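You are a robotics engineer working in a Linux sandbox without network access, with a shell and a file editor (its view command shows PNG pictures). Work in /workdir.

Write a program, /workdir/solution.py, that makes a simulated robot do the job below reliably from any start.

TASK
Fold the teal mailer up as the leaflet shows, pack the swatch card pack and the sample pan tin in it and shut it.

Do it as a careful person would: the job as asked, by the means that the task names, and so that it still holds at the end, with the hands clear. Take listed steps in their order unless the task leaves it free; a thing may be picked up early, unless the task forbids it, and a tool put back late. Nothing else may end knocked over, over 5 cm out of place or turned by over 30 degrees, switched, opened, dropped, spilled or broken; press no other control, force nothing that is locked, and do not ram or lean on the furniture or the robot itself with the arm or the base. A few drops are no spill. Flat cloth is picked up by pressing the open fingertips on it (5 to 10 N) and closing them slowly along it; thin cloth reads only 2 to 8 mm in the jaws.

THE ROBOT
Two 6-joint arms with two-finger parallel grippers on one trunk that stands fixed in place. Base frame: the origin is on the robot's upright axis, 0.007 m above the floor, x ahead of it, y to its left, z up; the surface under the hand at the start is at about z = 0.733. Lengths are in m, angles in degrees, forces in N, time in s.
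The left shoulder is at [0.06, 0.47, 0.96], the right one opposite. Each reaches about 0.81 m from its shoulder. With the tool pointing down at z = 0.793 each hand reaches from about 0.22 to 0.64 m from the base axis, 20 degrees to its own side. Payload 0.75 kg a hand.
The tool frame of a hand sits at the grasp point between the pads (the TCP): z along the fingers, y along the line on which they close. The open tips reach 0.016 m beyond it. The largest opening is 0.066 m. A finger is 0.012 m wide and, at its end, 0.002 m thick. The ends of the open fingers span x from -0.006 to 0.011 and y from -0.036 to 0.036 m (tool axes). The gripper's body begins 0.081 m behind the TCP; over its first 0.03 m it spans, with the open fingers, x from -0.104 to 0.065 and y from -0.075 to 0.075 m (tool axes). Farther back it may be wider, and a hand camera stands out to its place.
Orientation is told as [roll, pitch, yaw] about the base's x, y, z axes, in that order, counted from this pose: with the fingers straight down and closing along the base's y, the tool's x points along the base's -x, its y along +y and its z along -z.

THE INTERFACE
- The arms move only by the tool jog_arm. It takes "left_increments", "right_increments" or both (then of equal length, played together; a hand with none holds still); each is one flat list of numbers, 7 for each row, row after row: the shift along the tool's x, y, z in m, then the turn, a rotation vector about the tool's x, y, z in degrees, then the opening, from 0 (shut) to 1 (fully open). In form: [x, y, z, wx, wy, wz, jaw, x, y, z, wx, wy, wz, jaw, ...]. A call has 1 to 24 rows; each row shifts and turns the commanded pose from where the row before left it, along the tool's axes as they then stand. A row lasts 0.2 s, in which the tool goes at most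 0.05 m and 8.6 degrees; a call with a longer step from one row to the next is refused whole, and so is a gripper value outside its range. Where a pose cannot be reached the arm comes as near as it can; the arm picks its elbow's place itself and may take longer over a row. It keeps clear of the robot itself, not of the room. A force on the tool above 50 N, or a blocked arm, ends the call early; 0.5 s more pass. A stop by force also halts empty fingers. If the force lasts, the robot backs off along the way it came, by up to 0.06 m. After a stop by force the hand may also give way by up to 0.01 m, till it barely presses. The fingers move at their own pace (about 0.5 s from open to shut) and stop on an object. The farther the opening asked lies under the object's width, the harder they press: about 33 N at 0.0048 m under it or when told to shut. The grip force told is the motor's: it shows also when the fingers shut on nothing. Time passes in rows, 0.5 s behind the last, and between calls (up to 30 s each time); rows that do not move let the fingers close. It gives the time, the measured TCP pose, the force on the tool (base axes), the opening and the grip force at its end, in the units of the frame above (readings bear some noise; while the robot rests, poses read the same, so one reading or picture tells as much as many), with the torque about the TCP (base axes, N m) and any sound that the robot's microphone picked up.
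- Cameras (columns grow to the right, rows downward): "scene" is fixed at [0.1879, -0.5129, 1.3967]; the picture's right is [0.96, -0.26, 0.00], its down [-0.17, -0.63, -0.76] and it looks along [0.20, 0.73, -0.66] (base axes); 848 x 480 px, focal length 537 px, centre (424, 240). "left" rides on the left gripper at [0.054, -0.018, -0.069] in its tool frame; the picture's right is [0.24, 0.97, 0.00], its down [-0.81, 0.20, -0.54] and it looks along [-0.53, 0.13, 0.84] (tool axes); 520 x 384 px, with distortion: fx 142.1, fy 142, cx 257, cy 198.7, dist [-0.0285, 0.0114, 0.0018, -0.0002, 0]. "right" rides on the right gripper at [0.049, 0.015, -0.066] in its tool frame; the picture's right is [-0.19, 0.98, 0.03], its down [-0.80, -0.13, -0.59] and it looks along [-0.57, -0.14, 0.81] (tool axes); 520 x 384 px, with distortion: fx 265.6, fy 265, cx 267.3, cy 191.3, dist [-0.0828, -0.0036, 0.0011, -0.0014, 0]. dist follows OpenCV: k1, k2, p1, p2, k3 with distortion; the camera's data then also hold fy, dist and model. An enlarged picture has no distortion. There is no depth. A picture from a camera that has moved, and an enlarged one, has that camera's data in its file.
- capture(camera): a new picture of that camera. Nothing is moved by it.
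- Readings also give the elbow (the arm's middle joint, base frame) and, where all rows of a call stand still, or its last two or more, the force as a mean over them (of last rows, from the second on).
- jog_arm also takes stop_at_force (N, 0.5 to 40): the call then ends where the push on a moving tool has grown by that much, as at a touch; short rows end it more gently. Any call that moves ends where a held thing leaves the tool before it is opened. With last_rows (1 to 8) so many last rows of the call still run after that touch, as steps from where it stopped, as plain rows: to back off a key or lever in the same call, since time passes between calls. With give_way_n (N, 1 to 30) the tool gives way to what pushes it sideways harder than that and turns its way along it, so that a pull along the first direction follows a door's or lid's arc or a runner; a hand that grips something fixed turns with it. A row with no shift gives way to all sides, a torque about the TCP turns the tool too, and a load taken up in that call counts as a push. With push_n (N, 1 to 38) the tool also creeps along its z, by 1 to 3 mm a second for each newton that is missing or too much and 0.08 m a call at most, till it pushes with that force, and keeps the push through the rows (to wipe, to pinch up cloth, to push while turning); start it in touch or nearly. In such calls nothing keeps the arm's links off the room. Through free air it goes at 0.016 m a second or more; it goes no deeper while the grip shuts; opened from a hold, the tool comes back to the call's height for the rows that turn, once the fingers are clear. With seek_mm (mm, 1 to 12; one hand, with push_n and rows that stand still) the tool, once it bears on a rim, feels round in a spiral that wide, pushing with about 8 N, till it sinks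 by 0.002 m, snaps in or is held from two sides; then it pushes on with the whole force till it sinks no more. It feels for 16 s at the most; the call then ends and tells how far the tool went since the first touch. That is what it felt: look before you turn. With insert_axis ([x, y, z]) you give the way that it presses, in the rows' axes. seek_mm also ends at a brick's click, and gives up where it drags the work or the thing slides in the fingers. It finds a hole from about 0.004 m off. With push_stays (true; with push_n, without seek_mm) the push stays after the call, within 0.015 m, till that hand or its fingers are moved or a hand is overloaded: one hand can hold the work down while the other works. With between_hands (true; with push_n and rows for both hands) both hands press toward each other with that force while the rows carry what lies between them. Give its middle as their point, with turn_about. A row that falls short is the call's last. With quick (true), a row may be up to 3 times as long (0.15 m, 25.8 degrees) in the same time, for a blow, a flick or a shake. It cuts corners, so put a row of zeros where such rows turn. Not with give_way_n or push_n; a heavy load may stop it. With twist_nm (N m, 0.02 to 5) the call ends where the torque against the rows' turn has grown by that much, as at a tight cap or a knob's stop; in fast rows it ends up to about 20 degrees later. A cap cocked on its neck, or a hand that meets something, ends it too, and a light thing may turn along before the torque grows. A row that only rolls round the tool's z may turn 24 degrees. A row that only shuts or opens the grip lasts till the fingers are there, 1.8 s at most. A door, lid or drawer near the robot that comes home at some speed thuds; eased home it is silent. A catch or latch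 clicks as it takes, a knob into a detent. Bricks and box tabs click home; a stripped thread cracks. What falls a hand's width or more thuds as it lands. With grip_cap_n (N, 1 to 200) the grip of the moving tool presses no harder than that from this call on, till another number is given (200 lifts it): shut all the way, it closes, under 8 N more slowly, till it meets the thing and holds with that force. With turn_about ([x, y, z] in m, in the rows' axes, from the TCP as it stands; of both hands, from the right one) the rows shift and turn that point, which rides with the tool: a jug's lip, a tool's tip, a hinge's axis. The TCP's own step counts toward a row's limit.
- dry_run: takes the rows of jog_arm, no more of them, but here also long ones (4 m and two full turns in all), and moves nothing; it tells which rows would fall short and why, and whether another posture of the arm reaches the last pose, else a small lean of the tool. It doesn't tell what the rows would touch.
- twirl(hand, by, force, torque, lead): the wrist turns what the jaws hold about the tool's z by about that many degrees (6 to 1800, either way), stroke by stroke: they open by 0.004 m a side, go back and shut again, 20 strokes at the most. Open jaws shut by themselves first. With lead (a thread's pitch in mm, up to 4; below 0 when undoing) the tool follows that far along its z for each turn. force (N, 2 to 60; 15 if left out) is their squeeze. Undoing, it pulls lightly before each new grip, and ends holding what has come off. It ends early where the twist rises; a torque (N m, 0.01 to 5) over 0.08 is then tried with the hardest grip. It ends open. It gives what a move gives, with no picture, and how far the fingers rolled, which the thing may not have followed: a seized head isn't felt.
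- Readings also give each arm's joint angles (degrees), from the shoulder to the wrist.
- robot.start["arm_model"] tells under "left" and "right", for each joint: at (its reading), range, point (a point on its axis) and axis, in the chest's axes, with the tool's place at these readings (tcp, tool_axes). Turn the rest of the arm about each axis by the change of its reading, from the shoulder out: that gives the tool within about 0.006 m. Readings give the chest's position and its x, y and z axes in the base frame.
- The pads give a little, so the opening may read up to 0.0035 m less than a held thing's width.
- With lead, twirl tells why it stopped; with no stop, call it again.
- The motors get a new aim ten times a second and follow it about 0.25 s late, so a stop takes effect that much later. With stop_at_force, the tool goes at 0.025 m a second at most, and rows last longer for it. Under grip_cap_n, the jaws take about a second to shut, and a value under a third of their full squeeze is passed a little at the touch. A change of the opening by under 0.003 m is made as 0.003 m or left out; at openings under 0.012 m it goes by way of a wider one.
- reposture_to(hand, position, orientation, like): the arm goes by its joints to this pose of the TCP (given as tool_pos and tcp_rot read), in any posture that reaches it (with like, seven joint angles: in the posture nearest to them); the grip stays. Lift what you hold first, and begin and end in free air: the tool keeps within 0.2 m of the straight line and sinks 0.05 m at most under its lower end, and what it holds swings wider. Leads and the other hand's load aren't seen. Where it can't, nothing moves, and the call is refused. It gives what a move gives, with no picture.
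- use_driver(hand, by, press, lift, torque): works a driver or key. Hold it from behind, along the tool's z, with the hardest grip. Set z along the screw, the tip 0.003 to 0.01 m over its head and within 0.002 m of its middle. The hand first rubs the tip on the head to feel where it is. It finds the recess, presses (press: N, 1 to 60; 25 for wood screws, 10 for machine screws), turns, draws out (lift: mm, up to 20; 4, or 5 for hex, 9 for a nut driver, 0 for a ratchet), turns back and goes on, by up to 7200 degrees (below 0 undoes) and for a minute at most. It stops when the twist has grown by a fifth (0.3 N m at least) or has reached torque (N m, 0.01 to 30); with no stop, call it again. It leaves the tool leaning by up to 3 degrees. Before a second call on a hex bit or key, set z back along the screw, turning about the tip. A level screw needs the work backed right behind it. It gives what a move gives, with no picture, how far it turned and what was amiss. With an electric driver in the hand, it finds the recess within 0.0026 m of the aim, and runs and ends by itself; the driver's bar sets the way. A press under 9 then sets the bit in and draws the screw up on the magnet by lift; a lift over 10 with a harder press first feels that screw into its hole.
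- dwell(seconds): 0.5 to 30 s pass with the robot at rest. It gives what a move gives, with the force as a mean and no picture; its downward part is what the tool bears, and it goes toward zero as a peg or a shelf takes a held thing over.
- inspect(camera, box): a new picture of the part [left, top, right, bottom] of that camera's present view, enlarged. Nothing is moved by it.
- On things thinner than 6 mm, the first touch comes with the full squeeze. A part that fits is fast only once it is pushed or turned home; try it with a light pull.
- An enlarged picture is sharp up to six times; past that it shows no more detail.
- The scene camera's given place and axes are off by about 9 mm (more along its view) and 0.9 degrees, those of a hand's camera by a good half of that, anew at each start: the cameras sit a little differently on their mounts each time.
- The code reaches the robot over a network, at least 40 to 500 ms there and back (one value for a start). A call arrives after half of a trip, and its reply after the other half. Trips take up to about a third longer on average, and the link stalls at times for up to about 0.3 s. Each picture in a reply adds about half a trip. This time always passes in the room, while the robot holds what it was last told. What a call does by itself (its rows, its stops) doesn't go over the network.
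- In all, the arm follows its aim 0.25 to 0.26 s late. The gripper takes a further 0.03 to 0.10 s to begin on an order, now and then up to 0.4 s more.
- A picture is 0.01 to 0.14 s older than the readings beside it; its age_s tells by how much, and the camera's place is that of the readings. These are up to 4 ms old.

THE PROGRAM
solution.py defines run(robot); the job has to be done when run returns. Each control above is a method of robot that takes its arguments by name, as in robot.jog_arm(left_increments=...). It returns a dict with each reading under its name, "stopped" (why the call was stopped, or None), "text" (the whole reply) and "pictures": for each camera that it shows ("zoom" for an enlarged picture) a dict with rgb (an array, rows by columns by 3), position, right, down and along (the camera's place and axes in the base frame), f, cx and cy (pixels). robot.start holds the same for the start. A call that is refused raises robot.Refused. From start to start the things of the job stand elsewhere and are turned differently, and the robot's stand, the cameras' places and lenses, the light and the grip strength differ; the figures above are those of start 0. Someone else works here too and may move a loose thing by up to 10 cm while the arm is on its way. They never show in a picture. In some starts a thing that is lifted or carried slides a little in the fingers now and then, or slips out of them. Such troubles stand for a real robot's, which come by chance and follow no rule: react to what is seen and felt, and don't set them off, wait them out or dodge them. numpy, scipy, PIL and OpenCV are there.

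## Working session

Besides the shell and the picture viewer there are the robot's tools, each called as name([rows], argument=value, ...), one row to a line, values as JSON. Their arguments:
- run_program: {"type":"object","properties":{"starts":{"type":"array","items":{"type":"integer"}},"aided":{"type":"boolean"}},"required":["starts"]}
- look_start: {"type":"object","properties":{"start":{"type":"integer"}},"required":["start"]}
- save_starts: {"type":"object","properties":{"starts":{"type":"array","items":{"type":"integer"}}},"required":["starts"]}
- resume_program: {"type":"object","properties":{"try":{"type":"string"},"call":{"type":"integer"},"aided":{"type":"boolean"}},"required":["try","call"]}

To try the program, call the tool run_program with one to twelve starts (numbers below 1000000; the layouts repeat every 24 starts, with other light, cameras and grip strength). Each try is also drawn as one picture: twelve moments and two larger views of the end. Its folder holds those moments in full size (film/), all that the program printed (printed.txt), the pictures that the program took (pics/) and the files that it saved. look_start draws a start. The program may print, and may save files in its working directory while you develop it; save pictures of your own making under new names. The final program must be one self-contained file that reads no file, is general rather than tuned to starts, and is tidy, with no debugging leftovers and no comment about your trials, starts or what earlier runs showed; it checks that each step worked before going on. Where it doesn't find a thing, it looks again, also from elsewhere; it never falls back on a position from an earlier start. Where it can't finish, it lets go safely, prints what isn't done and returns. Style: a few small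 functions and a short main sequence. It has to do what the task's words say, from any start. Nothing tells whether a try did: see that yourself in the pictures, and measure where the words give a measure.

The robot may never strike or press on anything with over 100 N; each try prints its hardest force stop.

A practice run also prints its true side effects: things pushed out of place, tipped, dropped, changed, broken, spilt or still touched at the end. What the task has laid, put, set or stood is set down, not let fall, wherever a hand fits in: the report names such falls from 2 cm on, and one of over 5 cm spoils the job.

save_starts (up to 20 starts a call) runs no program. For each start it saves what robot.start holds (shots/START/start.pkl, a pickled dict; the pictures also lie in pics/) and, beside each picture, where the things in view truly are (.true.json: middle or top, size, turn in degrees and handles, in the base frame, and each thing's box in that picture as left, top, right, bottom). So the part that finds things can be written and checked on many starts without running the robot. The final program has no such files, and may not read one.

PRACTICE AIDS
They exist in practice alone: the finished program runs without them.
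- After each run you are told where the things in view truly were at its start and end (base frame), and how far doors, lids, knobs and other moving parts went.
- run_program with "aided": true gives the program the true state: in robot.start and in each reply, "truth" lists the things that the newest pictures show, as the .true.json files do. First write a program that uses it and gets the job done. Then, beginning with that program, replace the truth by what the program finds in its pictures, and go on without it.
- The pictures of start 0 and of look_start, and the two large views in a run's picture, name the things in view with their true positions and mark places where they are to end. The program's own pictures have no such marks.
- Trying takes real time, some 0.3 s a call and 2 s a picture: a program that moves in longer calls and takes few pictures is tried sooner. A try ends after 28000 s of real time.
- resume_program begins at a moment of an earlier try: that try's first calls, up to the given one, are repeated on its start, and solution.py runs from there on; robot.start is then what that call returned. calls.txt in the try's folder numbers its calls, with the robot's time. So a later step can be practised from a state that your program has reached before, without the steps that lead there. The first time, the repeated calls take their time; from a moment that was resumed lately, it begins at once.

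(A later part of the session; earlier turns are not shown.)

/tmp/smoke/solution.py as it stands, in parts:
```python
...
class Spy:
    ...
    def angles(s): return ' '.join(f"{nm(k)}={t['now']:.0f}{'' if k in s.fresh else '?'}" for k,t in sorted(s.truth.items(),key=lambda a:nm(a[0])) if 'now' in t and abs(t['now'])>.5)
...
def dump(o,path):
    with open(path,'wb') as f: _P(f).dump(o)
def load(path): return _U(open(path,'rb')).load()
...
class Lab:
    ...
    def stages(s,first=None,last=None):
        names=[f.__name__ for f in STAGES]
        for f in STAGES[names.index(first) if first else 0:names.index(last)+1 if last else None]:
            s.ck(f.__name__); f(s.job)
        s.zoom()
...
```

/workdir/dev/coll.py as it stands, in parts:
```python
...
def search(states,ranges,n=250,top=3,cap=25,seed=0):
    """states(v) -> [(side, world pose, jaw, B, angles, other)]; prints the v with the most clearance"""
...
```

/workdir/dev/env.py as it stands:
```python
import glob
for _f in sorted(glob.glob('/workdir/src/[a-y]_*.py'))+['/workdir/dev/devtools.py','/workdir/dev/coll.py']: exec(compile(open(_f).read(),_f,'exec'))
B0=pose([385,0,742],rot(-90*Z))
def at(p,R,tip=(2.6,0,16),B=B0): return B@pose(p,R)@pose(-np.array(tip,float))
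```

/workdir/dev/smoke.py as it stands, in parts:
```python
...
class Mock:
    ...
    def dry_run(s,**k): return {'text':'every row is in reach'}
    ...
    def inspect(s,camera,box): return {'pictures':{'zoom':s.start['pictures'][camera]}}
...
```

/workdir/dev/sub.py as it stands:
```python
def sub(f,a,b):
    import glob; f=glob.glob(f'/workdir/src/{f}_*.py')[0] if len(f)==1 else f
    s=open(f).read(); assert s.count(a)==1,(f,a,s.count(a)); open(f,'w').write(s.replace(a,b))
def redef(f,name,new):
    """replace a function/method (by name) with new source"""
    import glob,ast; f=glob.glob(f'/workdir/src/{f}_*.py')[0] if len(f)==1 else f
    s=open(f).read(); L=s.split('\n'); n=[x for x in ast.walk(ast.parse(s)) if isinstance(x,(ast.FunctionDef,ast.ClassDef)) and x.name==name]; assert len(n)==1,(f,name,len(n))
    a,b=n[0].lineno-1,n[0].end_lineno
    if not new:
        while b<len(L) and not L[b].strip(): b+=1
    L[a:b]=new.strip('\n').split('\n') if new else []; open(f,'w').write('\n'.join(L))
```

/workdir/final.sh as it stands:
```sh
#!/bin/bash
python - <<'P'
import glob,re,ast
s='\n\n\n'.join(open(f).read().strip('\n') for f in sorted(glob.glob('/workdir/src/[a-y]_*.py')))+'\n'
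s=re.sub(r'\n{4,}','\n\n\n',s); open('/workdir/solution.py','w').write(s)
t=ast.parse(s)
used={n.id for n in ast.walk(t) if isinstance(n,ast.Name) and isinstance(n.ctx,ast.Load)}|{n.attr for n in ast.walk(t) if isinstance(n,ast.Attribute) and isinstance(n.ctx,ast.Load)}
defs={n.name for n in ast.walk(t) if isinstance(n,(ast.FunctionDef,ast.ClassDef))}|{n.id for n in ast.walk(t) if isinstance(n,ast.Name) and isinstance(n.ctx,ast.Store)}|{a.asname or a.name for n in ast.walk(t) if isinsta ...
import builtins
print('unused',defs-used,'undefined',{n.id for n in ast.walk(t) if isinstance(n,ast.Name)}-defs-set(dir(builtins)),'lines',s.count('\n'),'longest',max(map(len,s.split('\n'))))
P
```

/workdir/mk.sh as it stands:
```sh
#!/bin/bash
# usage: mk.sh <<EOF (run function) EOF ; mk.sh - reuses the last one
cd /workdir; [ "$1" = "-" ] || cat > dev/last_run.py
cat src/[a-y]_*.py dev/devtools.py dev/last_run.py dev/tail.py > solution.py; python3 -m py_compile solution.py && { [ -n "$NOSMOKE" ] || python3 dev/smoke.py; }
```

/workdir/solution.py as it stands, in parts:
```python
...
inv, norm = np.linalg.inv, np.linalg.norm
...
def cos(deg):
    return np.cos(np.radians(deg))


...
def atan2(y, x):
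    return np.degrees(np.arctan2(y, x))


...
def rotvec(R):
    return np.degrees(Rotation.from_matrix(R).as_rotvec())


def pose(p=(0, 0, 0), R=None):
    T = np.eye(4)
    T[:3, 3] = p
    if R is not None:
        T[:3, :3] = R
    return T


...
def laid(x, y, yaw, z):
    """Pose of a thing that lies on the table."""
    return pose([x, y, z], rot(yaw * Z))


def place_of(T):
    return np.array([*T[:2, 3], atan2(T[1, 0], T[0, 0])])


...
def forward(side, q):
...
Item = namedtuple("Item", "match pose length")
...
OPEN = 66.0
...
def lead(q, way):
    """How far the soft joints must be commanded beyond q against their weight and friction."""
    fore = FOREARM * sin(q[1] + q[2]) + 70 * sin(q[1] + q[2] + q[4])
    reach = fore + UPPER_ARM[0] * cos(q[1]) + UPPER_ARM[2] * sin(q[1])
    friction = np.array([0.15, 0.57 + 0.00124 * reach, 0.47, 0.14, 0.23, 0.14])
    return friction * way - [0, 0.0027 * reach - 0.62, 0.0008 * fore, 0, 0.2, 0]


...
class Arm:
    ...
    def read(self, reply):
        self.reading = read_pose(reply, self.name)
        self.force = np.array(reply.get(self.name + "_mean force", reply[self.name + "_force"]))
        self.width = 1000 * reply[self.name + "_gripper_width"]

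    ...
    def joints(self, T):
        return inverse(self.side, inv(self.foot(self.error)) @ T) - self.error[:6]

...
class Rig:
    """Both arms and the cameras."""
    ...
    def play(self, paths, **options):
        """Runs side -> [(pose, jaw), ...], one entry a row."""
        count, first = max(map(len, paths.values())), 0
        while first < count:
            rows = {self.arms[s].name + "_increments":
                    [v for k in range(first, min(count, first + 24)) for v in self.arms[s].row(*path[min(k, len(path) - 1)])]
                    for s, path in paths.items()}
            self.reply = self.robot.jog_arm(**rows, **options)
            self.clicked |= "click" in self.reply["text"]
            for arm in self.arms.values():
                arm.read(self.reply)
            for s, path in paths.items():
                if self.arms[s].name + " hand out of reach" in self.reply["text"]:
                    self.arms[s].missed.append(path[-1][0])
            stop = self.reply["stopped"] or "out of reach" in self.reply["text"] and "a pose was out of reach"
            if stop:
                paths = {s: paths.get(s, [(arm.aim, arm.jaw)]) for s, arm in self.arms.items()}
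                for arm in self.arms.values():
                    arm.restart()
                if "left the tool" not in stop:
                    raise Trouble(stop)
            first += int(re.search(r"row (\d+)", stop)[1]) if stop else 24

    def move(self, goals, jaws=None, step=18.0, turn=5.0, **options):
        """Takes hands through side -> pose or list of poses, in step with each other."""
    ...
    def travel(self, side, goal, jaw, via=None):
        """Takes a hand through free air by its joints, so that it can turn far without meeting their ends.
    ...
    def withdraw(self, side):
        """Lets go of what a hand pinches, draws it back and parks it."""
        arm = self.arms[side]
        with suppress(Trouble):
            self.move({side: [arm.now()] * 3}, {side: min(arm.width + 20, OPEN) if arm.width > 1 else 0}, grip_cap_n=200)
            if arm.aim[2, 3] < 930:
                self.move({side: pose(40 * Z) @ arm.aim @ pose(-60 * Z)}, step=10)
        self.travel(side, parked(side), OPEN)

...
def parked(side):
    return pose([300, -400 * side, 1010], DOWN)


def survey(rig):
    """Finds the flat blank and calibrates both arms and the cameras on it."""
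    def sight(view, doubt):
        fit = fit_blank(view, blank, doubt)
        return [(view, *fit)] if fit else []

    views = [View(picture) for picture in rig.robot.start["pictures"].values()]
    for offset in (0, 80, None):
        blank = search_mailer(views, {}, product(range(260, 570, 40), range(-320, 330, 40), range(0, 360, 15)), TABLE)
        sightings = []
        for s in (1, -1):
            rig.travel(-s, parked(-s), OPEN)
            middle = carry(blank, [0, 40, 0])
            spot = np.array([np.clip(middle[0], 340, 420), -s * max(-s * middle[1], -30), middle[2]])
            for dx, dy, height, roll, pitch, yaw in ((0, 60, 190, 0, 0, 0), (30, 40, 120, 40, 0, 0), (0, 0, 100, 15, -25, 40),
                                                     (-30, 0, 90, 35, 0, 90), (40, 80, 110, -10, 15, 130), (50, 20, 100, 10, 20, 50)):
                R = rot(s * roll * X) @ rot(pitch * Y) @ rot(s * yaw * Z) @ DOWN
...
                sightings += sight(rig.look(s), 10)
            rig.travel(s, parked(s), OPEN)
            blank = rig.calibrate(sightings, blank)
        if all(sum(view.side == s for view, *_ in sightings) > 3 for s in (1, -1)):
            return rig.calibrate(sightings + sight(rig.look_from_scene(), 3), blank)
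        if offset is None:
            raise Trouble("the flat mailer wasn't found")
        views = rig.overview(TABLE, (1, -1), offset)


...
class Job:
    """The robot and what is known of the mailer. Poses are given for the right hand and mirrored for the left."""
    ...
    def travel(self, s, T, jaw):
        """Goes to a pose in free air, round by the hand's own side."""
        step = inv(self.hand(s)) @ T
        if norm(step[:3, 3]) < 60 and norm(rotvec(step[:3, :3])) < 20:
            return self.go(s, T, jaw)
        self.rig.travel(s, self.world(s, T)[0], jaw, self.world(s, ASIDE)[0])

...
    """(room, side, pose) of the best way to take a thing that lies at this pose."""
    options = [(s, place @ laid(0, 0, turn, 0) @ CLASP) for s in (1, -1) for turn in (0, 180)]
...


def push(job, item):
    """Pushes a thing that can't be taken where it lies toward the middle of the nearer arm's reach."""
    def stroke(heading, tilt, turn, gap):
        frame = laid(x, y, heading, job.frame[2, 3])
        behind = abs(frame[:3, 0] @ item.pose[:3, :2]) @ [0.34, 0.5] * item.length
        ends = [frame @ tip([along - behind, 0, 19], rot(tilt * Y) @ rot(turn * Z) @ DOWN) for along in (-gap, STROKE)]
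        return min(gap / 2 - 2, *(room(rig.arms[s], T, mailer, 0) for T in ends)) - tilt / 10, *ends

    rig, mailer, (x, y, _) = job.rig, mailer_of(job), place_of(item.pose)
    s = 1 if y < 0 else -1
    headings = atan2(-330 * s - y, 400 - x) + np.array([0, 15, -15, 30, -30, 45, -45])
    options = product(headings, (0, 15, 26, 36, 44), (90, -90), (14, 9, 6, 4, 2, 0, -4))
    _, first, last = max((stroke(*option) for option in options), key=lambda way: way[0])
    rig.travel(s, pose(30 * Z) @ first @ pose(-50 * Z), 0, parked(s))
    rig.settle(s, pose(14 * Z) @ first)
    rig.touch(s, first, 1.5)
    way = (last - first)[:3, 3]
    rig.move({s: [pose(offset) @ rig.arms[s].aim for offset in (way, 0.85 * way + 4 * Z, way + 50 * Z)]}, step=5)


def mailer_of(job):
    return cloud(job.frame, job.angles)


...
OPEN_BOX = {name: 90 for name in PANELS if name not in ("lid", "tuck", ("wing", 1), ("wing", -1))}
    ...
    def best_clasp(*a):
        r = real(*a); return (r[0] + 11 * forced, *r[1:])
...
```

```bash
cd /workdir && python - <<'E'
exec(open('dev/sub.py').read())
sub('i','''    def stroke(heading, tilt, turn, gap):
        frame = laid(x, y, heading, job.frame[2, 3])''','''    def stroke(veer, tilt, turn, gap):
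        frame = laid(x, y, atan2(-330 * s - y, 400 - x) + veer, job.frame[2, 3])''')
sub('i','for T in ends)) - tilt / 10, *ends','for T in ends)) - abs(tilt - 20) / 10 - abs(veer) / 30, *ends')
sub('i','''    headings = atan2(-330 * s - y, 400 - x) + np.array([0, 15, -15, 30, -30, 45, -45])
    options = product(headings, (0,''','''    options = product((0, 15, -15, 30, -30, 45, -45), (0,''')
E
./final.sh; cat > dev/run_dry.py <<'E'

def run(robot):
    import pickle, copy, inspect
    rig = Rig(robot); out = []
    for s in (1, -1): rig.travel(s, parked(s), OPEN)
    src = inspect.getsource(push); ns = dict(globals()); exec(src[:src.index('    rig.travel')] + '    return _, s, first, last\n', ns)
    job = Job(rig, laid(385, 0, -90, 739)); job.angles.update(OPEN_BOX)
    rng = np.random.default_rng(1)
    def dry(s, Ts, jaw):
        arm = rig.arms[s]; q0, q1 = arm.joints(arm.aim), arm.joints(Ts[0])
        mid = np.r_[q0[:5], np.clip(q1[5] + (q1[3] - q0[3]) * cos((q1[4] + q0[4]) / 2), -165, 165)]
        qs = [q0, *np.linspace(q0, mid, 3)[1:], *np.linspace(mid, q1, 7)[1:], *map(arm.joints, Ts[1:])]
        told = [arm.command] + [forward(s, b + lead(b, np.sign(b - a))) for a, b in zip(qs, qs[1:])]
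        rows = []
        for A, B in zip(told, told[1:]):
            st = inv(A) @ B; rows += [float(v) for v in (*st[:3, 3] / 1000, *rotvec(st[:3, :3]), jaw)]
        try: return robot.dry_run(**{arm.name + '_increments': rows})['text']
        except robot.Refused as e: return str(e)
    for k in range(260):
        z = job.frame[2, 3] = rng.uniform(728, 752)
        x = rng.uniform(205, 320) if k < 200 else rng.uniform(500, 640)
        item = Item(.8, laid(x, rng.choice([-1, 1]) * rng.uniform(180, 520), rng.uniform(0, 180), z), 72)
        spare, s, T = best_clasp(rig, item.pose, mailer_of(job))
        if spare >= 0: kind, Ts, jaw = 'pick', [pose(h * Z) @ T for h in (70, 35, 20, 10, 0, 42)], 1
        else:
            spare, s, A, B = ns['push'](job, item); way = (B - A)[:3, 3]; A0 = pose(-13 * Z) @ A
            kind, Ts, jaw = 'push', [pose(30 * Z) @ A @ pose(-50 * Z), pose(14 * Z) @ A, A, A0, pose(way) @ A0, pose(way + 50 * Z) @ A0], 0
        out.append((kind, s, item.pose, spare, Ts, dry(s, Ts, jaw)))
    pickle.dump(out, open('dry.pkl', 'wb'))
E
cat dev/run_dry.py >> solution.py; cat > dev/t_dry.py <<'E'
exec(open('/workdir/dev/env.py').read())
import pickle,sys,collections
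D=pickle.load(open(sorted(glob.glob('runs/*/dry.pkl'))[-1],'rb')); print(collections.Counter((d[0],'short' in d[5]) for d in D))
for kind,s,P,spare,Ts,text in D:
    if 'every' in text: continue
    m=re.search(r'\(row (\d+): (.*?); short by ([\d.]+) m and ([\d.]+)',text); T=Ts[3]
    print(kind,s,place_of(P).round(),round(P[2,3]),'spare %.1f'%spare,'tilt %.0f'%np.degrees(np.arccos(-T[2,2])),'toolx %.0f'%(s*atan2(T[1,0],T[0,0])),(int(m[1])-9,m[2][-16:],m[3],m[4]) if m else text[:80])
E
```

```text
unused {'run', '_', '__init__'} undefined {'trouble'} lines 1658 longest 140
```

run_program(starts=[9], aided=true)

```text
start 9: the program ran to its end; ended at 131 s after 262 calls; force stops 0; side effects: none; picture: runs/110_start9/film.png
truly, at the start (base frame, m): teal mailer middle [0.313, 0.028, 0.74], turned -107.0 degrees; swatch card pack middle [0.209, -0.367, 0.747], turned 87.0 degrees; teal mailer inside top [0.317, 0.027, 0.742], turned -107.0 degrees; sample pan tin middle [0.442, 0.247, 0.749], turned -177.0 degrees; teal mailer left outer wall middle [0.345, 0.136, 0.74], turned to -0.0 degrees (shut 90.0, open 0.0); teal mailer left wall top middle [0.354, 0.167, 0.74], turned to -0.0 degrees (shut 90.0, open 0.0); teal mailer left back ear middle [0.418, 0.103, 0.74], turned to 0.0 degrees (shut 90.0, open 0.0); teal mailer left front ear middle [0.267, 0.149, 0.74], turned to -0.0 degrees (shut 90.0, open 0.0); teal mailer right inner wall middle [0.262, -0.141, 0.74], turned to -0.0 degrees (shut 90.0, open 0.0); teal mailer right wall top middle [0.271, -0.111, 0.74], turned to -0.0 degrees (shut 90.0, open 0.0); teal mailer right back ear middle [0.359, -0.093, 0.74], turned to 0.0 degrees (shut 90.0, open 0.0); teal mailer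 left inner wall middle [0.364, 0.197, 0.74], turned to -0.0 degrees (shut 90.0, open 0.0); teal mailer right outer wall middle [0.28, -0.08, 0.74], turned to -0.0 degrees (shut 90.0, open 0.0); teal mailer back wall middle [0.39, 0.005, 0.74], turned to -0.0 degrees (shut 90.0, open 0.0); teal mailer front wall middle [0.236, 0.051, 0.74], turned to 0.0 degrees (shut 90.0, open 0.0); teal mailer right lid wing middle [0.439, -0.107, 0.74], turned to 0.0 degrees (shut 90.0, open 0.0)
truly, at the end (base frame, m): teal mailer middle [0.313, 0.028, 0.74], turned -107.0 degrees; swatch card pack middle [0.209, -0.367, 0.747], turned 87.0 degrees; teal mailer inside top [0.317, 0.027, 0.742], turned -107.0 degrees; sample pan tin middle [0.442, 0.247, 0.749], turned -177.0 degrees; teal mailer left inner wall middle [0.364, 0.197, 0.74], turned to -0.0 degrees (shut 90.0, open 0.0); teal mailer left wall top middle [0.354, 0.167, 0.74], turned to -0.0 degrees (shut 90.0, open 0.0); teal mailer right inner wall middle [0.262, -0.141, 0.74], turned to -0.0 degrees (shut 90.0, open 0.0); teal mailer left front ear middle [0.267, 0.149, 0.74], turned to -0.0 degrees (shut 90.0, open 0.0); teal mailer left outer wall middle [0.345, 0.136, 0.74], turned to -0.0 degrees (shut 90.0, open 0.0); teal mailer right wall top middle [0.271, -0.111, 0.74], turned to -0.0 degrees (shut 90.0, open 0.0); teal mailer right back ear middle [0.359, -0.093, 0.74], turned to 0.0 degrees (shut 90.0, open 0.0); teal mailer right outer wall middle [0.28, -0.08, 0.74], turned to -0.0 degrees (shut 90.0, open 0.0); teal mailer right lid wing middle [0.439, -0.107, 0.74], turned to 0.0 degrees (shut 90.0, open 0.0); teal mailer left back ear middle [0.418, 0.103, 0.74], turned to 0.0 degrees (shut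 90.0, open 0.0); teal mailer front wall middle [0.236, 0.051, 0.74], turned to 0.0 degrees (shut 90.0, open 0.0); teal mailer right front ear middle [0.208, -0.047, 0.74], turned to -0.0 degrees (shut 90.0, open 0.0)
truly, parts that move: teal mailer left outer wall turns from 90 (shut) to 0 (open) degrees: -0 at the start, -0 to -0 on the way, -0 at the end; teal mailer left wall top turns from 90 (shut) to 0 (open) degrees: -0 at the start, -0 to -0 on the way, -0 at the end; teal mailer left back ear turns from 90 (shut) to 0 (open) degrees: 0 at the start, 0 to 0 on the way, 0 at the end; teal mailer left front ear turns from 90 (shut) to 0 (open) degrees: -0 at the start, -0 to -0 on the way, -0 at the end; teal mailer right inner wall turns from 90 (shut) to 0 (open) degrees: -0 at the start, -0 to -0 on the way, -0 at the end; teal mailer right wall top turns from 90 (shut) to 0 (open) degrees: -0 at the start, -0 to -0 on the way, -0 at the end; teal mailer right back ear turns from 90 (shut) to 0 (open) degrees: 0 at the start, 0 to 0 on the way, 0 at the end; teal mailer left inner wall turns from 90 (shut) to 0 (open) degrees: -0 at the start, -0 to -0 on the way, -0 at the end
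```

```bash
cd /workdir && cp final_105.py solution.py; python dev/t_dry.py | head -60
```

```text
Counter({('pick', False): 220, ('push', True): 34, ('push', False): 6})
push 1 [ 223. -355.   21.] 735 spare 1.4 tilt 26 toolx 113 (0, "the robot's body", '0.057', '0.0')
push 1 [ 214. -473.  158.] 733 spare -3.4 tilt 44 toolx 143 (0, "the robot's body", '0.042', '0.0')
push 1 [ 231. -312.  142.] 731 spare 3.4 tilt 26 toolx -126 (0, "the robot's body", '0.038', '0.0')
push 1 [ 226. -374.   29.] 729 spare 2.9 tilt 36 toolx -61 (0, "the robot's body", '0.036', '0.0')
push -1 [223. 354.  26.] 751 spare 0.0 tilt 26 toolx -112 (0, "the robot's body", '0.042', '0.0')
push -1 [219. 302.  17.] 729 spare -0.6 tilt 26 toolx -99 (0, "the robot's body", '0.065', '0.0')
push -1 [235. 278.  18.] 742 spare 4.4 tilt 26 toolx 73 (0, "the robot's body", '0.039', '0.0')
push -1 [221. 514.   0.] 733 spare 0.6 tilt 0 toolx -179 (2, "the robot's body", '0.012', '0.0')
push 1 [ 212. -196.   12.] 737 spare -3.4 tilt 26 toolx 100 (0, "the robot's body", '0.06', '1.0')
push 1 [ 238. -434.   23.] 734 spare 4.4 tilt 26 toolx -57 (0, "the robot's body", '0.035', '0.0')
push 1 [ 211. -456.  166.] 748 spare -4.1 tilt 26 toolx -101 (0, "the robot's body", '0.051', '0.0')
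push -1 [225. 389.   7.] 751 spare 0.9 tilt 26 toolx -102 (0, "the robot's body", '0.041', '0.0')
push -1 [229. 427. 156.] 730 spare 3.4 tilt 36 toolx 120 (0, "the robot's body", '0.037', '0.0')
push -1 [217. 314.  25.] 733 spare -1.1 tilt 36 toolx -110 (0, "the robot's body", '0.055', '0.0')
push 1 [ 207. -278.  141.] 734 spare -3.7 tilt 44 toolx -135 (0, "the robot's body", '0.047', '0.0')
push 1 [ 208. -237.  135.] 738 spare -3.1 tilt 36 toolx -131 (0, "the robot's body", '0.051', '0.0')
push 1 [ 213. -203.   16.] 732 spare -3.7 tilt 26 toolx 101 (0, "the robot's body", '0.062', '1.0')
push 1 [ 231. -298.   15.] 751 spare 3.0 tilt 26 toolx 109 (0, "the robot's body", '0.042', '0.0')
push -1 [217. 358. 154.] 729 spare -1.1 tilt 26 toolx 114 (0, "the robot's body", '0.064', '0.0')
push -1 [205. 438.  29.] 738 spare -8.6 tilt 36 toolx -106 (0, "the robot's body", '0.052', '0.0')
push 1 [ 238. -387.  151.] 733 spare 3.4 tilt 26 toolx 139 (0, "the robot's body", '0.021', '0.0')
push -1 [230. 349.  18.] 748 spare 2.4 tilt 36 toolx 66 (0, "the robot's body", '0.037', '0.0')
push 1 [ 224. -459.  140.] 750 spare 2.8 tilt 15 toolx 171 (0, "the robot's body", '0.017', '0.0')
push -1 [222. 327.  49.] 749 spare 1.9 tilt 36 toolx -136 (0, "the robot's body", '0.033', '0.0')
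push 1 [ 214. -476.  156.] 732 spare -4.0 tilt 44 toolx 143 (0, "the robot's body", '0.038', '0.0')
push -1 [214. 227. 135.] 746 spare -3.1 tilt 36 toolx -134 (0, "the robot's body", '0.044', '0.0')
push -1 [218. 331.  20.] 736 spare -1.1 tilt 26 toolx -105 (0, "the robot's body", '0.057', '0.0')
push -1 [221. 382. 147.] 746 spare 0.8 tilt 44 toolx 136 (0, "the robot's body", '0.035', '0.0')
push -1 [218. 409.  11.] 746 spare -1.6 tilt 26 toolx 84 (0, "the robot's body", '0.046', '0.0')
push 1 [ 220. -386.   39.] 729 spare 0.4 tilt 36 toolx 122 (0, "the robot's body", '0.049', '0.0')
push -1 [226. 194.  19.] 729 spare 1.6 tilt 36 toolx -113 (0, "the robot's body", '0.043', '1.0')
push -1 [247. 329.   9.] 733 spare 4.5 tilt 15 toolx 90 (0, "the robot's body", '0.05', '0.0')
push 1 [ 230. -292.   23.] 734 spare 2.4 tilt 36 toolx -73 (0, "the robot's body", '0.04', '1.0')
push 1 [ 209. -441.   43.] 735 spare -1.9 tilt 44 toolx 135 (0, "the robot's body", '0.039', '0.0')
```

```bash
cd /workdir && ./final.sh; sed -i 's/rig.travel(s, parked(s), OPEN)/rig.travel(s, parked(s), 0)/; s/range(260)/range(900)/; s/rng.uniform(205, 320) if k < 200 else rng.uniform(500, 640)/rng.uniform(205, 260) if k < 300 else rng.uniform(560, 650)/; s/rng.uniform(180, 520)/rng.uniform(180 if k < 300 else 100, 520)/' dev/run_dry.py; sed -i "s/if spare >= 0: kind, Ts, jaw = .*/if spare >= 0: continue/" dev/run_dry.py; cat dev/run_dry.py >> solution.py; sed -i 's/int(m\[1\])-9/int(m[1])-8/' dev/t_dry.py
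```

```text
unused {'__init__', '_', 'run'} undefined {'trouble'} lines 1658 longest 140
```

run_program(starts=[9], aided=true)

```text
start 9: the program ran to its end; ended at 254 s after 260 calls; force stops 0; side effects: none; picture: runs/111_start9/film.png
truly, at the start (base frame, m): teal mailer middle [0.313, 0.028, 0.74], turned -107.0 degrees; swatch card pack middle [0.209, -0.367, 0.747], turned 87.0 degrees; teal mailer inside top [0.317, 0.027, 0.742], turned -107.0 degrees; sample pan tin middle [0.442, 0.247, 0.749], turned -177.0 degrees; teal mailer left outer wall middle [0.345, 0.136, 0.74], turned to -0.0 degrees (shut 90.0, open 0.0); teal mailer left wall top middle [0.354, 0.167, 0.74], turned to -0.0 degrees (shut 90.0, open 0.0); teal mailer left back ear middle [0.418, 0.103, 0.74], turned to 0.0 degrees (shut 90.0, open 0.0); teal mailer left front ear middle [0.267, 0.149, 0.74], turned to -0.0 degrees (shut 90.0, open 0.0); teal mailer right inner wall middle [0.262, -0.141, 0.74], turned to -0.0 degrees (shut 90.0, open 0.0); teal mailer right wall top middle [0.271, -0.111, 0.74], turned to -0.0 degrees (shut 90.0, open 0.0); teal mailer right back ear middle [0.359, -0.093, 0.74], turned to 0.0 degrees (shut 90.0, open 0.0); teal mailer left inner wall middle [0.364, 0.197, 0.74], turned to -0.0 degrees (shut 90.0, open 0.0); teal mailer right outer wall middle [0.28, -0.08, 0.74], turned to -0.0 degrees (shut 90.0, open 0.0); teal mailer back wall middle [0.39, 0.005, 0.74], turned to -0.0 degrees (shut 90.0, open 0.0); teal mailer front wall middle [0.236, 0.051, 0.74], turned to 0.0 degrees (shut 90.0, open 0.0); teal mailer right lid wing middle [0.439, -0.107, 0.74], turned to 0.0 degrees (shut 90.0, open 0.0)
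truly, at the end (base frame, m): teal mailer middle [0.313, 0.028, 0.74], turned -107.0 degrees; swatch card pack middle [0.209, -0.367, 0.747], turned 87.0 degrees; teal mailer inside top [0.317, 0.027, 0.742], turned -107.0 degrees; sample pan tin middle [0.442, 0.247, 0.749], turned -177.0 degrees; teal mailer left inner wall middle [0.364, 0.197, 0.74], turned to -0.0 degrees (shut 90.0, open 0.0); teal mailer left wall top middle [0.354, 0.167, 0.74], turned to -0.0 degrees (shut 90.0, open 0.0); teal mailer right inner wall middle [0.262, -0.141, 0.74], turned to -0.0 degrees (shut 90.0, open 0.0); teal mailer left front ear middle [0.267, 0.149, 0.74], turned to -0.0 degrees (shut 90.0, open 0.0); teal mailer left outer wall middle [0.345, 0.136, 0.74], turned to -0.0 degrees (shut 90.0, open 0.0); teal mailer right wall top middle [0.271, -0.111, 0.74], turned to -0.0 degrees (shut 90.0, open 0.0); teal mailer right back ear middle [0.359, -0.093, 0.74], turned to 0.0 degrees (shut 90.0, open 0.0); teal mailer right outer wall middle [0.28, -0.08, 0.74], turned to -0.0 degrees (shut 90.0, open 0.0); teal mailer right lid wing middle [0.439, -0.107, 0.74], turned to 0.0 degrees (shut 90.0, open 0.0); teal mailer left back ear middle [0.418, 0.103, 0.74], turned to 0.0 degrees (shut 90.0, open 0.0); teal mailer front wall middle [0.236, 0.051, 0.74], turned to 0.0 degrees (shut 90.0, open 0.0)
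truly, parts that move: teal mailer left outer wall turns from 90 (shut) to 0 (open) degrees: -0 at the start, -0 to -0 on the way, -0 at the end; teal mailer left wall top turns from 90 (shut) to 0 (open) degrees: -0 at the start, -0 to -0 on the way, -0 at the end; teal mailer left back ear turns from 90 (shut) to 0 (open) degrees: 0 at the start, 0 to 0 on the way, 0 at the end; teal mailer left front ear turns from 90 (shut) to 0 (open) degrees: -0 at the start, -0 to -0 on the way, -0 at the end; teal mailer right inner wall turns from 90 (shut) to 0 (open) degrees: -0 at the start, -0 to -0 on the way, -0 at the end; teal mailer right wall top turns from 90 (shut) to 0 (open) degrees: -0 at the start, -0 to -0 on the way, -0 at the end; teal mailer right back ear turns from 90 (shut) to 0 (open) degrees: 0 at the start, 0 to 0 on the way, 0 at the end; teal mailer left inner wall turns from 90 (shut) to 0 (open) degrees: -0 at the start, -0 to -0 on the way, -0 at the end
```

```bash
cd /workdir && cp final_105.py solution.py; python dev/t_dry.py | head -60
```

```text
Counter({('push', False): 232, ('push', True): 26})
push 1 [ 209. -473.  158.] 733 spare -5.3 tilt 44 toolx 142 (1, "the robot's body", '0.008', '0.0')
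push -1 [229. 488.   3.] 746 spare 3.5 tilt 15 toolx 163 (1, "the robot's body", '0.019', '0.0')
push -1 [222. 461.  11.] 749 spare 2.0 tilt 15 toolx 171 (1, "the robot's body", '0.017', '0.0')
push -1 [213. 514.   0.] 733 spare -2.1 tilt 26 toolx 90 (1, "the robot's body", '0.017', '0.0')
push -1 [214. 361.  65.] 728 spare -5.1 tilt 26 toolx 114 (1, "the robot's body", '0.008', '0.0')
push -1 [218. 192. 139.] 737 spare 1.5 tilt 0 toolx -172 (3, "the robot's body", '0.009', '0.0')
push -1 [205. 438.  29.] 738 spare -8.8 tilt 36 toolx -106 (1, "the robot's body", '0.015', '0.0')
push 1 [ 220. -502.  145.] 738 spare 1.5 tilt 0 toolx 179 (3, "the robot's body", '0.006', '0.0')
push 1 [ 209. -476.  156.] 732 spare -5.9 tilt 44 toolx 142 (1, "the robot's body", '0.008', '0.0')
push -1 [209. 227. 135.] 746 spare -5.3 tilt 44 toolx -133 (1, "the robot's body", '0.012', '0.0')
push -1 [215. 452.  60.] 745 spare -3.2 tilt 44 toolx 138 (1, "the robot's body", '0.008', '0.0')
push -1 [230. 494.  13.] 738 spare 2.0 tilt 0 toolx 164 (1, "the robot's body", '0.028', '0.0')
push -1 [211. 409.  11.] 746 spare -3.6 tilt 26 toolx 83 (2, "the robot's body", '0.016', '0.0')
push -1 [211. 430.  61.] 735 spare -5.6 tilt 36 toolx 118 (1, "the robot's body", '0.008', '0.0')
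push 1 [ 218. -515.  163.] 734 spare -1.5 tilt 0 toolx -180 (3, "the robot's body", '0.011', '0.0')
push -1 [208. 266.  39.] 741 spare -3.4 tilt 44 toolx -139 (1, "the robot's body", '0.008', '0.0')
push -1 [208. 259. 100.] 729 spare -7.7 tilt 44 toolx -140 (1, "the robot's body", '0.017', '0.0')
push -1 [211. 235. 125.] 742 spare -5.8 tilt 44 toolx -132 (1, "the robot's body", '0.013', '0.0')
push -1 [240. 449. 172.] 748 spare 4.4 tilt 26 toolx 127 (2, "the robot's body", '0.008', '0.0')
push 1 [ 208. -310.  111.] 747 spare -4.9 tilt 44 toolx -141 (1, "the robot's body", '0.005', '0.0')
push -1 [209. 412. 166.] 732 spare -4.6 tilt 36 toolx 98 (1, "the robot's body", '0.008', '0.0')
push 1 [ 231. -418.   10.] 736 spare 3.9 tilt 26 toolx 103 (2, "the robot's body", '0.015', '1.0')
push -1 [213. 190. 156.] 729 spare -3.2 tilt 15 toolx 8 (2, "the robot's body", '0.018', '1.0')
push 1 [ 207. -436.   68.] 735 spare -6.1 tilt 36 toolx 134 (1, "the robot's body", '0.007', '0.0')
push -1 [205. 252.  52.] 736 spare -3.4 tilt 44 toolx -142 (2, "the robot's body", '0.015', '1.0')
push -1 [209. 397. 113.] 730 spare -5.3 tilt 36 toolx 139 (1, "the robot's body", '0.005', '0.0')
```

```bash
cd /workdir && python - <<'E'
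exec(open('dev/sub.py').read())
sub('d','''            if arm.aim[2, 3] < 930:
                self.move({side: pose(40 * Z) @ arm.aim @ pose(-60 * Z)}, step=10)''','''        if arm.aim[2, 3] < 930:
            with suppress(Trouble):
                self.move({side: pose(40 * Z) @ arm.aim @ pose(-60 * Z)}, step=10)''')
E
./mk.sh <<'E' 2>&1 | tail -8 | cut -c1-200
def run(robot):
    L=Lab(robot); L.stages()
E
./final.sh; cp solution.py final_112.py; rm -rf src_112; cp -r src src_112; diff final_105.py solution.py | grep '^>' | cut -c1-150 | head -60
```

```text
smoke ok 555
unused {'_', 'run', '__init__'} undefined {'trouble'} lines 1659 longest 140
>         self.missed = []  # the goals that it fell short of
>     def slack(self, T, jaw=OPEN):
>         """How far (mm or degrees) the hand at this pose is from the ends of the joints, the arm's foot and the platform.
> 
>         It is taken to be less near goals that were missed."""
>         q, points = inverse(self.side, T), carry(T, hand_boxes(jaw)[1])
>         from_foot, from_platform = norm((points - shoulder(self.side))[:, :2], axis=1) - 95, (points[:, ::2] - [177, 837]).max(1)
>         misses = sum(norm((T - goal)[:3, 3]) < 30 and norm((T - goal)[:3, :3]) < 0.19 for goal in self.missed)
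>         return min(67 - q[1], q[2] - 22, 170 - max(abs(q[2:])), q[4] - 10, 122 - q[4], from_foot.min(), from_platform.min()) - 8 * misses
> 
>     def in_reach(self, T):
>         """The pose, drawn toward the hand's parking place as far as the arm needs."""
>         way = (parked(self.side) - T)[:3, 3] * [1, 1, 0]
>         return max((pose(u * way) @ T for u in np.arange(0, 0.8, 0.03)), key=lambda T: min(self.slack(T), 2))
> 
>             for s, path in paths.items():
>                 if self.arms[s].name + " hand out of reach" in self.reply["text"]:
>                     self.arms[s].missed.append(path[-1][0])
>         if arm.aim[2, 3] < 930:
>             with suppress(Trouble):
>                 rig.travel(s, rig.arms[s].in_reach(pose(spot + [dx, -s * dy, 0] - height * R[:, 2], R)), OPEN)
>             self.travel(s, self.local(s, arm.in_reach(T)), OPEN)
> def room(arm, T, mailer, jaw=OPEN):
>         return min(arm.slack(T, jaw), np.maximum(boxes[:, 0] - points, points - boxes[:, 1]).max(2).min())
> def best_clasp(rig, place, mailer):
>     return max(((room(rig.arms[s], T, mailer), s, T) for s, T in options), key=lambda option: option[0])
>     def stroke(veer, tilt, turn, gap):
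>         frame = laid(x, y, atan2(-330 * s - y, 400 - x) + veer, job.frame[2, 3])
>         ends = [frame @ tip([along - behind, 0, 19], rot(tilt * Y) @ rot(turn * Z) @ DOWN) for along in (-gap, 52)]
>         return min(gap / 2 - 2, *(room(rig.arms[s], T, mailer, 0) for T in ends)) - abs(tilt - 20) / 10 - abs(veer) / 30, *ends
>     options = product((0, 15, -15, 30, -30, 45, -45), (0, 15, 26, 36, 44), (90, -90), (14, 9, 6, 4, 2, 0, -4))
>     spare, s, T = best_clasp(rig, item.pose, mailer_of(job))
>         when_folded, when_flat = (best_clasp(job.rig, item.pose, cloud(place, angles))[0] for angles in (OPEN_BOX, {}))
>         return when_folded < 4 < when_flat
>         T = max(options, key=lambda T: room(job.rig.arms[s], T, cloud(place, OPEN_BOX)))
> def reached(arm, held, frames):
>     return list(takewhile(lambda frame: arm.slack(frame @ held) > 0, frames))
>         if not (part := reached(rig.arms[s], held, part)) or near(job.frame, frames[-1], 3, 1.2):
>     slots = [(rig.arms[s], tip([76.75 * x, 0, -0.5], tool(-Z, e * X))) for s, x, e in product((1, -1), repeat=3)]
>     arm, T = max(slots, key=lambda slot: len(reached(*slot, path)) + min(slot[0].slack(frame @ slot[1]) for frame in path) / 1000)
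>     s, frames = arm.side, reached(arm, T, path)
>     if not frames:
>     rig.travel(s, arm.in_reach(job.frame @ pose(120 * Z) @ T), OPEN, parked(s))
```

run_program(starts=[991209,991802,992419,993009,993607,994200,994803,995410,996013,996617,997206,997823])

```text
start 991209: the simulator could not run this start; take another

start 991802: the simulator could not run this start; take another

start 992419: the simulator could not run this start; take another

start 993009: the simulator could not run this start; take another

start 993607: the simulator could not run this start; take another

start 994200: the simulator could not run this start; take another

start 994803: the simulator could not run this start; take another

start 995410: the simulator could not run this start; take another

start 996013: the simulator could not run this start; take another

start 996617: the simulator could not run this start; take another

start 997206: the simulator could not run this start; take another

start 997823: the simulator could not run this start; take another
```

```bash
cd /workdir; ls -d runs/11[2-9]* 2>/dev/null | head; for d in $(ls -d runs/112* 2>/dev/null | head -2); do ls $d; tail -3 $d/calls.txt; cat $d/printed.txt; done; df -h /workdir /tmp | cat; du -sh runs; free -m; ps aux --sort=-%cpu | head -5 | cut -c1-160; cmp solution.py final_112.py
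```

```text
runs/112_start991209
runs/112_start991802
runs/112_start992419
runs/112_start993009
runs/112_start993607
runs/112_start994200
runs/112_start994803
runs/112_start995410
runs/112_start996013
runs/112_start996617
pics
printed.txt
solution.py
pics
printed.txt
solution.py
Filesystem      Size  Used Avail Use% Mounted on
/dev/vda        252G   21G   61G  26% /
/dev/vda        252G   21G   61G  26% /
19G	runs
               total        used        free      shared  buff/cache   available
Mem:            3984         408        3292          13         578        3576
Swap:              0           0           0
USER       PID %CPU %MEM    VSZ   RSS TTY      STAT START   TIME COMMAND
root     22799  0.7  0.0      0     0 ?        I    16:54   1:17 [kdamond.0]
root         1  0.4  0.3  68728 15972 ?        S<Ll Jan04   9:53 /process_api --firecracker-init --addr 0.0.0.0:2024 --max-ws-buffer-size 32768 --block-local-co
root     23824  0.0  0.0      0     0 ?        I    19:12   0:00 [kworker/1:2-cgroup_pidlist_destroy]tail: cannot open 'runs/112_start991209/calls.txt' for reading: No such file or directory
tail: cannot open 'runs/112_start991802/calls.txt' for reading: No such file or directory
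```

```bash
cd /workdir && for d in runs/112*; do echo $d $(ls $d/pics | wc -l) $(stat -c %y $d/solution.py | cut -c12-19) $(ls -t $d/pics | head -1 | xargs -I{} stat -c %y $d/pics/{} | cut -c12-19); done
```

```text
runs/112_start991209 240 19:37:45 00:00:00
runs/112_start991802 150 19:37:13 00:00:00
runs/112_start992419 154 19:37:35 00:00:00
runs/112_start993009 142 19:37:02 00:00:00
runs/112_start993607 134 19:37:34 00:00:00
runs/112_start994200 184 19:37:34 00:00:00
runs/112_start994803 162 19:37:24 00:00:00
runs/112_start995410 206 19:37:56 00:00:00
runs/112_start996013 214 19:37:56 00:00:00
runs/112_start996617 156 19:37:45 00:00:00
runs/112_start997206 118 19:37:13 00:00:00
runs/112_start997823 172 19:37:13 00:00:00
```

run_program(starts=[120009,120602,121219,121809,122407,123000,123603,124210,124813,125417,126006,126623])

```text
start 120009: the program ran to its end; ended at 2501 s after 828 calls; force stops 0; side effects: none; picture: runs/113_start120009/film.png
truly, at the start (base frame, m): teal mailer middle [0.313, 0.028, 0.74], turned -107.0 degrees; swatch card pack middle [0.209, -0.367, 0.747], turned 87.0 degrees; teal mailer inside top [0.317, 0.027, 0.742], turned -107.0 degrees; sample pan tin middle [0.442, 0.247, 0.749], turned -177.0 degrees; teal mailer right back ear middle [0.359, -0.093, 0.74], turned to 0.0 degrees (shut 90.0, open 0.0); teal mailer right wall top middle [0.271, -0.111, 0.74], turned to -0.0 degrees (shut 90.0, open 0.0); teal mailer right outer wall middle [0.281, -0.08, 0.74], turned to -0.0 degrees (shut 90.0, open 0.0); teal mailer right inner wall middle [0.262, -0.141, 0.74], turned to -0.0 degrees (shut 90.0, open 0.0); teal mailer right lid wing middle [0.439, -0.107, 0.74], turned to 0.0 degrees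 (shut 90.0, open 0.0); teal mailer back wall middle [0.39, 0.005, 0.74], turned to -0.0 degrees (shut 90.0, open 0.0); teal mailer left front ear middle [0.267, 0.149, 0.74], turned to -0.0 degrees (shut 90.0, open 0.0); teal mailer right front ear middle [0.208, -0.047, 0.74], turned to -0.0 degrees (shut 90.0, open 0.0); teal mailer front wall middle [0.236, 0.051, 0.74], turned to 0.0 degrees (shut 90.0, open 0.0); teal mailer left outer wall middle [0.345, 0.136, 0.74], turned to -0.0 degrees (shut 90.0, open 0.0); teal mailer lid middle [0.466, -0.018, 0.74], turned to -0.0 degrees (shut 90.0, open 0.0); teal mailer left wall top middle [0.354, 0.167, 0.74], turned to -0.0 degrees (shut 90.0, open 0.0)
truly, at the end (base frame, m): teal mailer middle [0.379, -0.003, 0.74], turned -86.0 degrees; swatch card pack middle [0.381, 0.026, 0.75], turned -177.0 degrees; teal mailer inside top [0.383, -0.003, 0.742], turned -86.0 degrees; sample pan tin middle [0.387, -0.038, 0.752], turned 4.0 degrees; teal mailer left wall top middle [0.373, 0.077, 0.798], turned to 93.8 degrees (shut 90.0, open 0.0); teal mailer right wall top middle [0.384, -0.083, 0.798], turned to 93.6 degrees (shut 90.0, open 0.0); teal mailer left outer wall middle [0.373, 0.081, 0.77], turned to 89.5 degrees (shut 90.0, open 0.0); teal mailer right outer wall middle [0.384, -0.086, 0.77], turned to 89.5 degrees (shut 90.0, open 0.0); teal mailer left inner wall middle [0.374, 0.073, 0.77], turned to 85.5 degrees (shut 90.0, open 0.0); teal mailer right inner wall middle [0.383, -0.079, 0.77], turned to 85.7 degrees (shut 90.0, open 0.0); teal mailer right lid wing middle [0.384, -0.075, 0.775], turned to 89.2 degrees (shut 90.0, open 0.0)
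truly, parts that move: teal mailer right back ear turns from 90 (shut) to 0 (open) degrees: 0 at the start, -22.5 to 146.1 on the way, 89.4 at the end; teal mailer right wall top turns from 90 (shut) to 0 (open) degrees: -0 at the start, -0.3 to 95.5 on the way, 93.6 at the end; teal mailer right outer wall turns from 90 (shut) to 0 (open) degrees: -0 at the start, -0.4 to 90.6 on the way, 89.5 at the end; teal mailer right inner wall turns from 90 (shut) to 0 (open) degrees: -0 at the start, -0.1 to 108.9 on the way, 85.7 at the end; teal mailer right lid wing turns from 90 (shut) to 0 (open) degrees: 0 at the start, 0 to 149.5 on the way, 89.2 at the end; teal mailer back wall turns from 90 (shut) to 0 (open) degrees: -0 at the start, -0 to 91.3 on the way, 91.1 at the end; teal mailer left front ear turns from 90 (shut) to 0 (open) degrees: -0 at the start, -22.8 to 151.1 on the way, 89.4 at the end; teal mailer right front ear turns from 90 (shut) to 0 (open) degrees: -0 at the start, -24 to 148.1 on the way, 89.4 at the end

start 120602: the program ran to its end; ended at 2383 s after 755 calls; force stops 0; side effects: none; picture: runs/113_start120602/film.png
truly, at the start (base frame, m): teal mailer middle [0.408, -0.108, 0.732], turned -176.0 degrees; swatch card pack middle [0.268, -0.359, 0.74], turned -142.0 degrees; teal mailer inside top [0.408, -0.112, 0.734], turned -176.0 degrees; sample pan tin middle [0.622, 0.142, 0.739], turned -36.0 degrees; teal mailer right lid wing middle [0.326, -0.273, 0.732], turned to 0.0 degrees (shut 90.0, open 0.0); teal mailer lid middle [0.419, -0.267, 0.732], turned to -0.0 degrees (shut 90.0, open 0.0); teal mailer tuck flap middle [0.424, -0.342, 0.732], turned to -0.0 degrees (shut 90.0, open 0.0);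 teal mailer right back ear middle [0.311, -0.193, 0.732], turned to 0.0 degrees (shut 90.0, open 0.0); teal mailer back wall middle [0.413, -0.188, 0.732], turned to -0.0 degrees (shut 90.0, open 0.0); teal mailer left lid wing middle [0.512, -0.261, 0.732], turned to 0.0 degrees (shut 90.0, open 0.0); teal mailer right outer wall middle [0.296, -0.115, 0.732], turned to -0.0 degrees (shut 90.0, open 0.0); teal mailer right wall top middle [0.263, -0.117, 0.732], turned to -0.0 degrees (shut 90.0, open 0.0); teal mailer left back ear middle [0.515, -0.18, 0.732], turned to 0.0 degrees (shut 90.0, open 0.0); teal mailer right inner wall middle [0.232, -0.119, 0.732], turned to -0.0 degrees (shut 90.0, open 0.0); teal mailer left outer wall middle [0.52, -0.1, 0.732], turned to -0.0 degrees (shut 90.0, open 0.0); teal mailer right front ear middle [0.3, -0.036, 0.732], turned to -0.0 degrees (shut 90.0, open 0.0)
truly, at the end (base frame, m): teal mailer middle [0.387, -0.003, 0.732], turned -88.0 degrees; swatch card pack middle [0.393, 0.03, 0.743], turned 1.0 degrees; teal mailer inside top [0.391, -0.003, 0.734], turned -88.0 degrees; sample pan tin middle [0.391, -0.039, 0.742], turned 2.0 degrees; teal mailer right wall top middle [0.39, -0.083, 0.79], turned to 93.7 degrees (shut 90.0, open 0.0); teal mailer left wall top middle [0.384, 0.077, 0.79], turned to 94.0 degrees (shut 90.0, open 0.0); teal mailer right outer wall middle [0.39, -0.086, 0.762], turned to 89.5 degrees (shut 90.0, open 0.0); teal mailer left outer wall middle [0.384, 0.081, 0.762], turned to 89.5 degrees (shut 90.0, open 0.0); teal mailer right inner wall middle [0.389, -0.079, 0.762], turned to 85.6 degrees (shut 90.0, open 0.0); teal mailer right lid wing middle [0.39, -0.075, 0.767],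 turned to 89.6 degrees (shut 90.0, open 0.0); teal mailer left inner wall middle [0.384, 0.074, 0.762], turned to 85.3 degrees (shut 90.0, open 0.0)
truly, parts that move: teal mailer right lid wing turns from 90 (shut) to 0 (open) degrees: 0 at the start, 0 to 150.5 on the way, 89.6 at the end; teal mailer lid turns from 90 (shut) to 0 (open) degrees: -0 at the start, -3.9 to 91.5 on the way, 91.5 at the end; teal mailer tuck flap turns from 90 (shut) to 0 (open) degrees: -0 at the start, -0 to 113.4 on the way, 88 at the end; teal mailer right back ear turns from 90 (shut) to 0 (open) degrees: 0 at the start, -18.7 to 143.1 on the way, 89.5 at the end; teal mailer back wall turns from 90 (shut) to 0 (open) degrees: -0 at the start, -0 to 91.3 on the way, 91.2 at the end; teal mailer left lid wing turns from 90 (shut) to 0 (open) degrees: 0 at the start, 0 to 150.4 on the way, 89.7 at the end; teal mailer right outer wall turns from 90 (shut) to 0 (open) degrees: -0 at the start, -0.1 to 90.5 on the way, 89.5 at the end; teal mailer right wall top turns from 90 (shut) to 0 (open) degrees: -0 at the start, -0 to 94 on the way, 93.7 at the end

start 121219: the program ran to its end; ended at 2616 s after 814 calls; force stops 0; side effects: none; picture: runs/113_start121219/film.png
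truly, at the start (base frame, m): teal mailer middle [0.337, -0.177, 0.738], turned -93.0 degrees; swatch card pack middle [0.353, -0.456, 0.745], turned -44.0 degrees; teal mailer inside top [0.341, -0.177, 0.739], turned -93.0 degrees; sample pan tin middle [0.499, 0.104, 0.746], turned -135.0 degrees; teal mailer right inner wall middle [0.329, -0.353, 0.738], turned to -0.0 degrees (shut 90.0, open 0.0); teal mailer right wall top middle [0.331, -0.322, 0.738], turned to -0.0 degrees (shut 90.0, open 0.0); teal mailer right outer wall middle [0.332, -0.289, 0.738], turned to -0.0 degrees (shut 90.0, open 0.0); teal mailer left inner wall middle [0.345, -0.001, 0.738], turned to -0.0 degrees (shut 90.0, open 0.0); teal mailer left wall top middle [0.343, -0.032, 0.738], turned to -0.0 degrees (shut 90.0, open 0.0); teal mailer right front ear middle [0.253, -0.276, 0.738], turned to -0.0 degrees (shut 90.0, open 0.0); teal mailer left front ear middle [0.262, -0.071, 0.738], turned to -0.0 degrees (shut 90.0, open 0.0); teal mailer left outer wall middle [0.342, -0.065, 0.738], turned to -0.0 degrees (shut 90.0, open 0.0); teal mailer right back ear middle [0.412, -0.283, 0.738], turned to 0.0 degrees (shut 90.0, open 0.0); teal mailer left back ear middle [0.42, -0.078, 0.738], turned to 0.0 degrees (shut 90.0, open 0.0); teal mailer front wall middle [0.257, -0.174, 0.738], turned to 0.0 degrees (shut 90.0, open 0.0); teal mailer right lid wing middle [0.493, -0.277, 0.738], turned to 0.0 degrees (shut 90.0, open 0.0)
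truly, at the end (base frame, m): teal mailer middle [0.382, -0.019, 0.738], turned -90.0 degrees; swatch card pack middle [0.389, 0.025, 0.748], turned 175.0 degrees; sample pan tin middle [0.388, -0.049, 0.749], turned 180.0 degrees; teal mailer right wall top middle [0.382, -0.099, 0.795], turned to 93.7 degrees (shut 90.0, open 0.0); teal mailer right lid wing middle [0.38, -0.09, 0.784], turned to 90.6 degrees (shut 90.0, open 0.0); teal mailer right front ear middle [0.353, -0.099, 0.766], turned to 89.4 degrees (shut 90.0, open 0.0); teal mailer right outer wall middle [0.382, -0.102, 0.767], turned to 89.5 degrees (shut 90.0, open 0.0); teal mailer right inner wall middle [0.382, -0.095, 0.767], turned to 85.6 degrees (shut 90.0, open 0.0); teal mailer left wall top middle [0.381, 0.062, 0.795], turned to 93.8 degrees (shut 90.0, open 0.0); teal mailer left lid wing middle [0.379, 0.054, 0.784], turned to 89.5 degrees (shut 90.0, open 0.0); teal mailer left outer wall middle [0.381, 0.065, 0.767], turned to 89.5 degrees (shut 90.0, open 0.0); teal mailer lid middle [0.384, -0.018, 0.805], turned to 79.4 degrees (shut 90.0, open 0.0); teal mailer tuck flap middle [0.334, -0.019, 0.789], turned to 97.8 degrees (shut 90.0, open 0.0)
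truly, parts that move: teal mailer right inner wall turns from 90 (shut) to 0 (open) degrees: -0 at the start, -0.1 to 110.4 on the way, 85.6 at the end; teal mailer right wall top turns from 90 (shut) to 0 (open) degrees: -0 at the start, -0 to 95.2 on the way, 93.7 at the end; teal mailer right outer wall turns from 90 (shut) to 0 (open) degrees: -0 at the start, -0.1 to 90.5 on the way, 89.5 at the end; teal mailer left inner wall turns from 90 (shut) to 0 (open) degrees: -0 at the start, -0.1 to 110.1 on the way, 85.5 at the end; teal mailer left wall top turns from 90 (shut) to 0 (open) degrees: -0 at the start, -0 to 99.2 on the way, 93.8 at the end; teal mailer right front ear turns from 90 (shut) to 0 (open) degrees: -0 at the start, -23.4 to 150.4 on the way, 89.4 at the end; teal mailer left front ear turns from 90 (shut) to 0 (open) degrees: -0 at the start, -22.1 to 147.5 on the way, 89.4 at the end; teal mailer left outer wall turns from 90 (shut) to 0 (open) degrees: -0 at the start, -0.1 to 90.5 on the way, 89.5 at the end
Stopped: the lid doesn't stay shut. Not done: shut.

start 121809: the program ran to its end; ended at 2558 s after 885 calls; force stops 0; side effects: none; picture: runs/113_start121809/film.png
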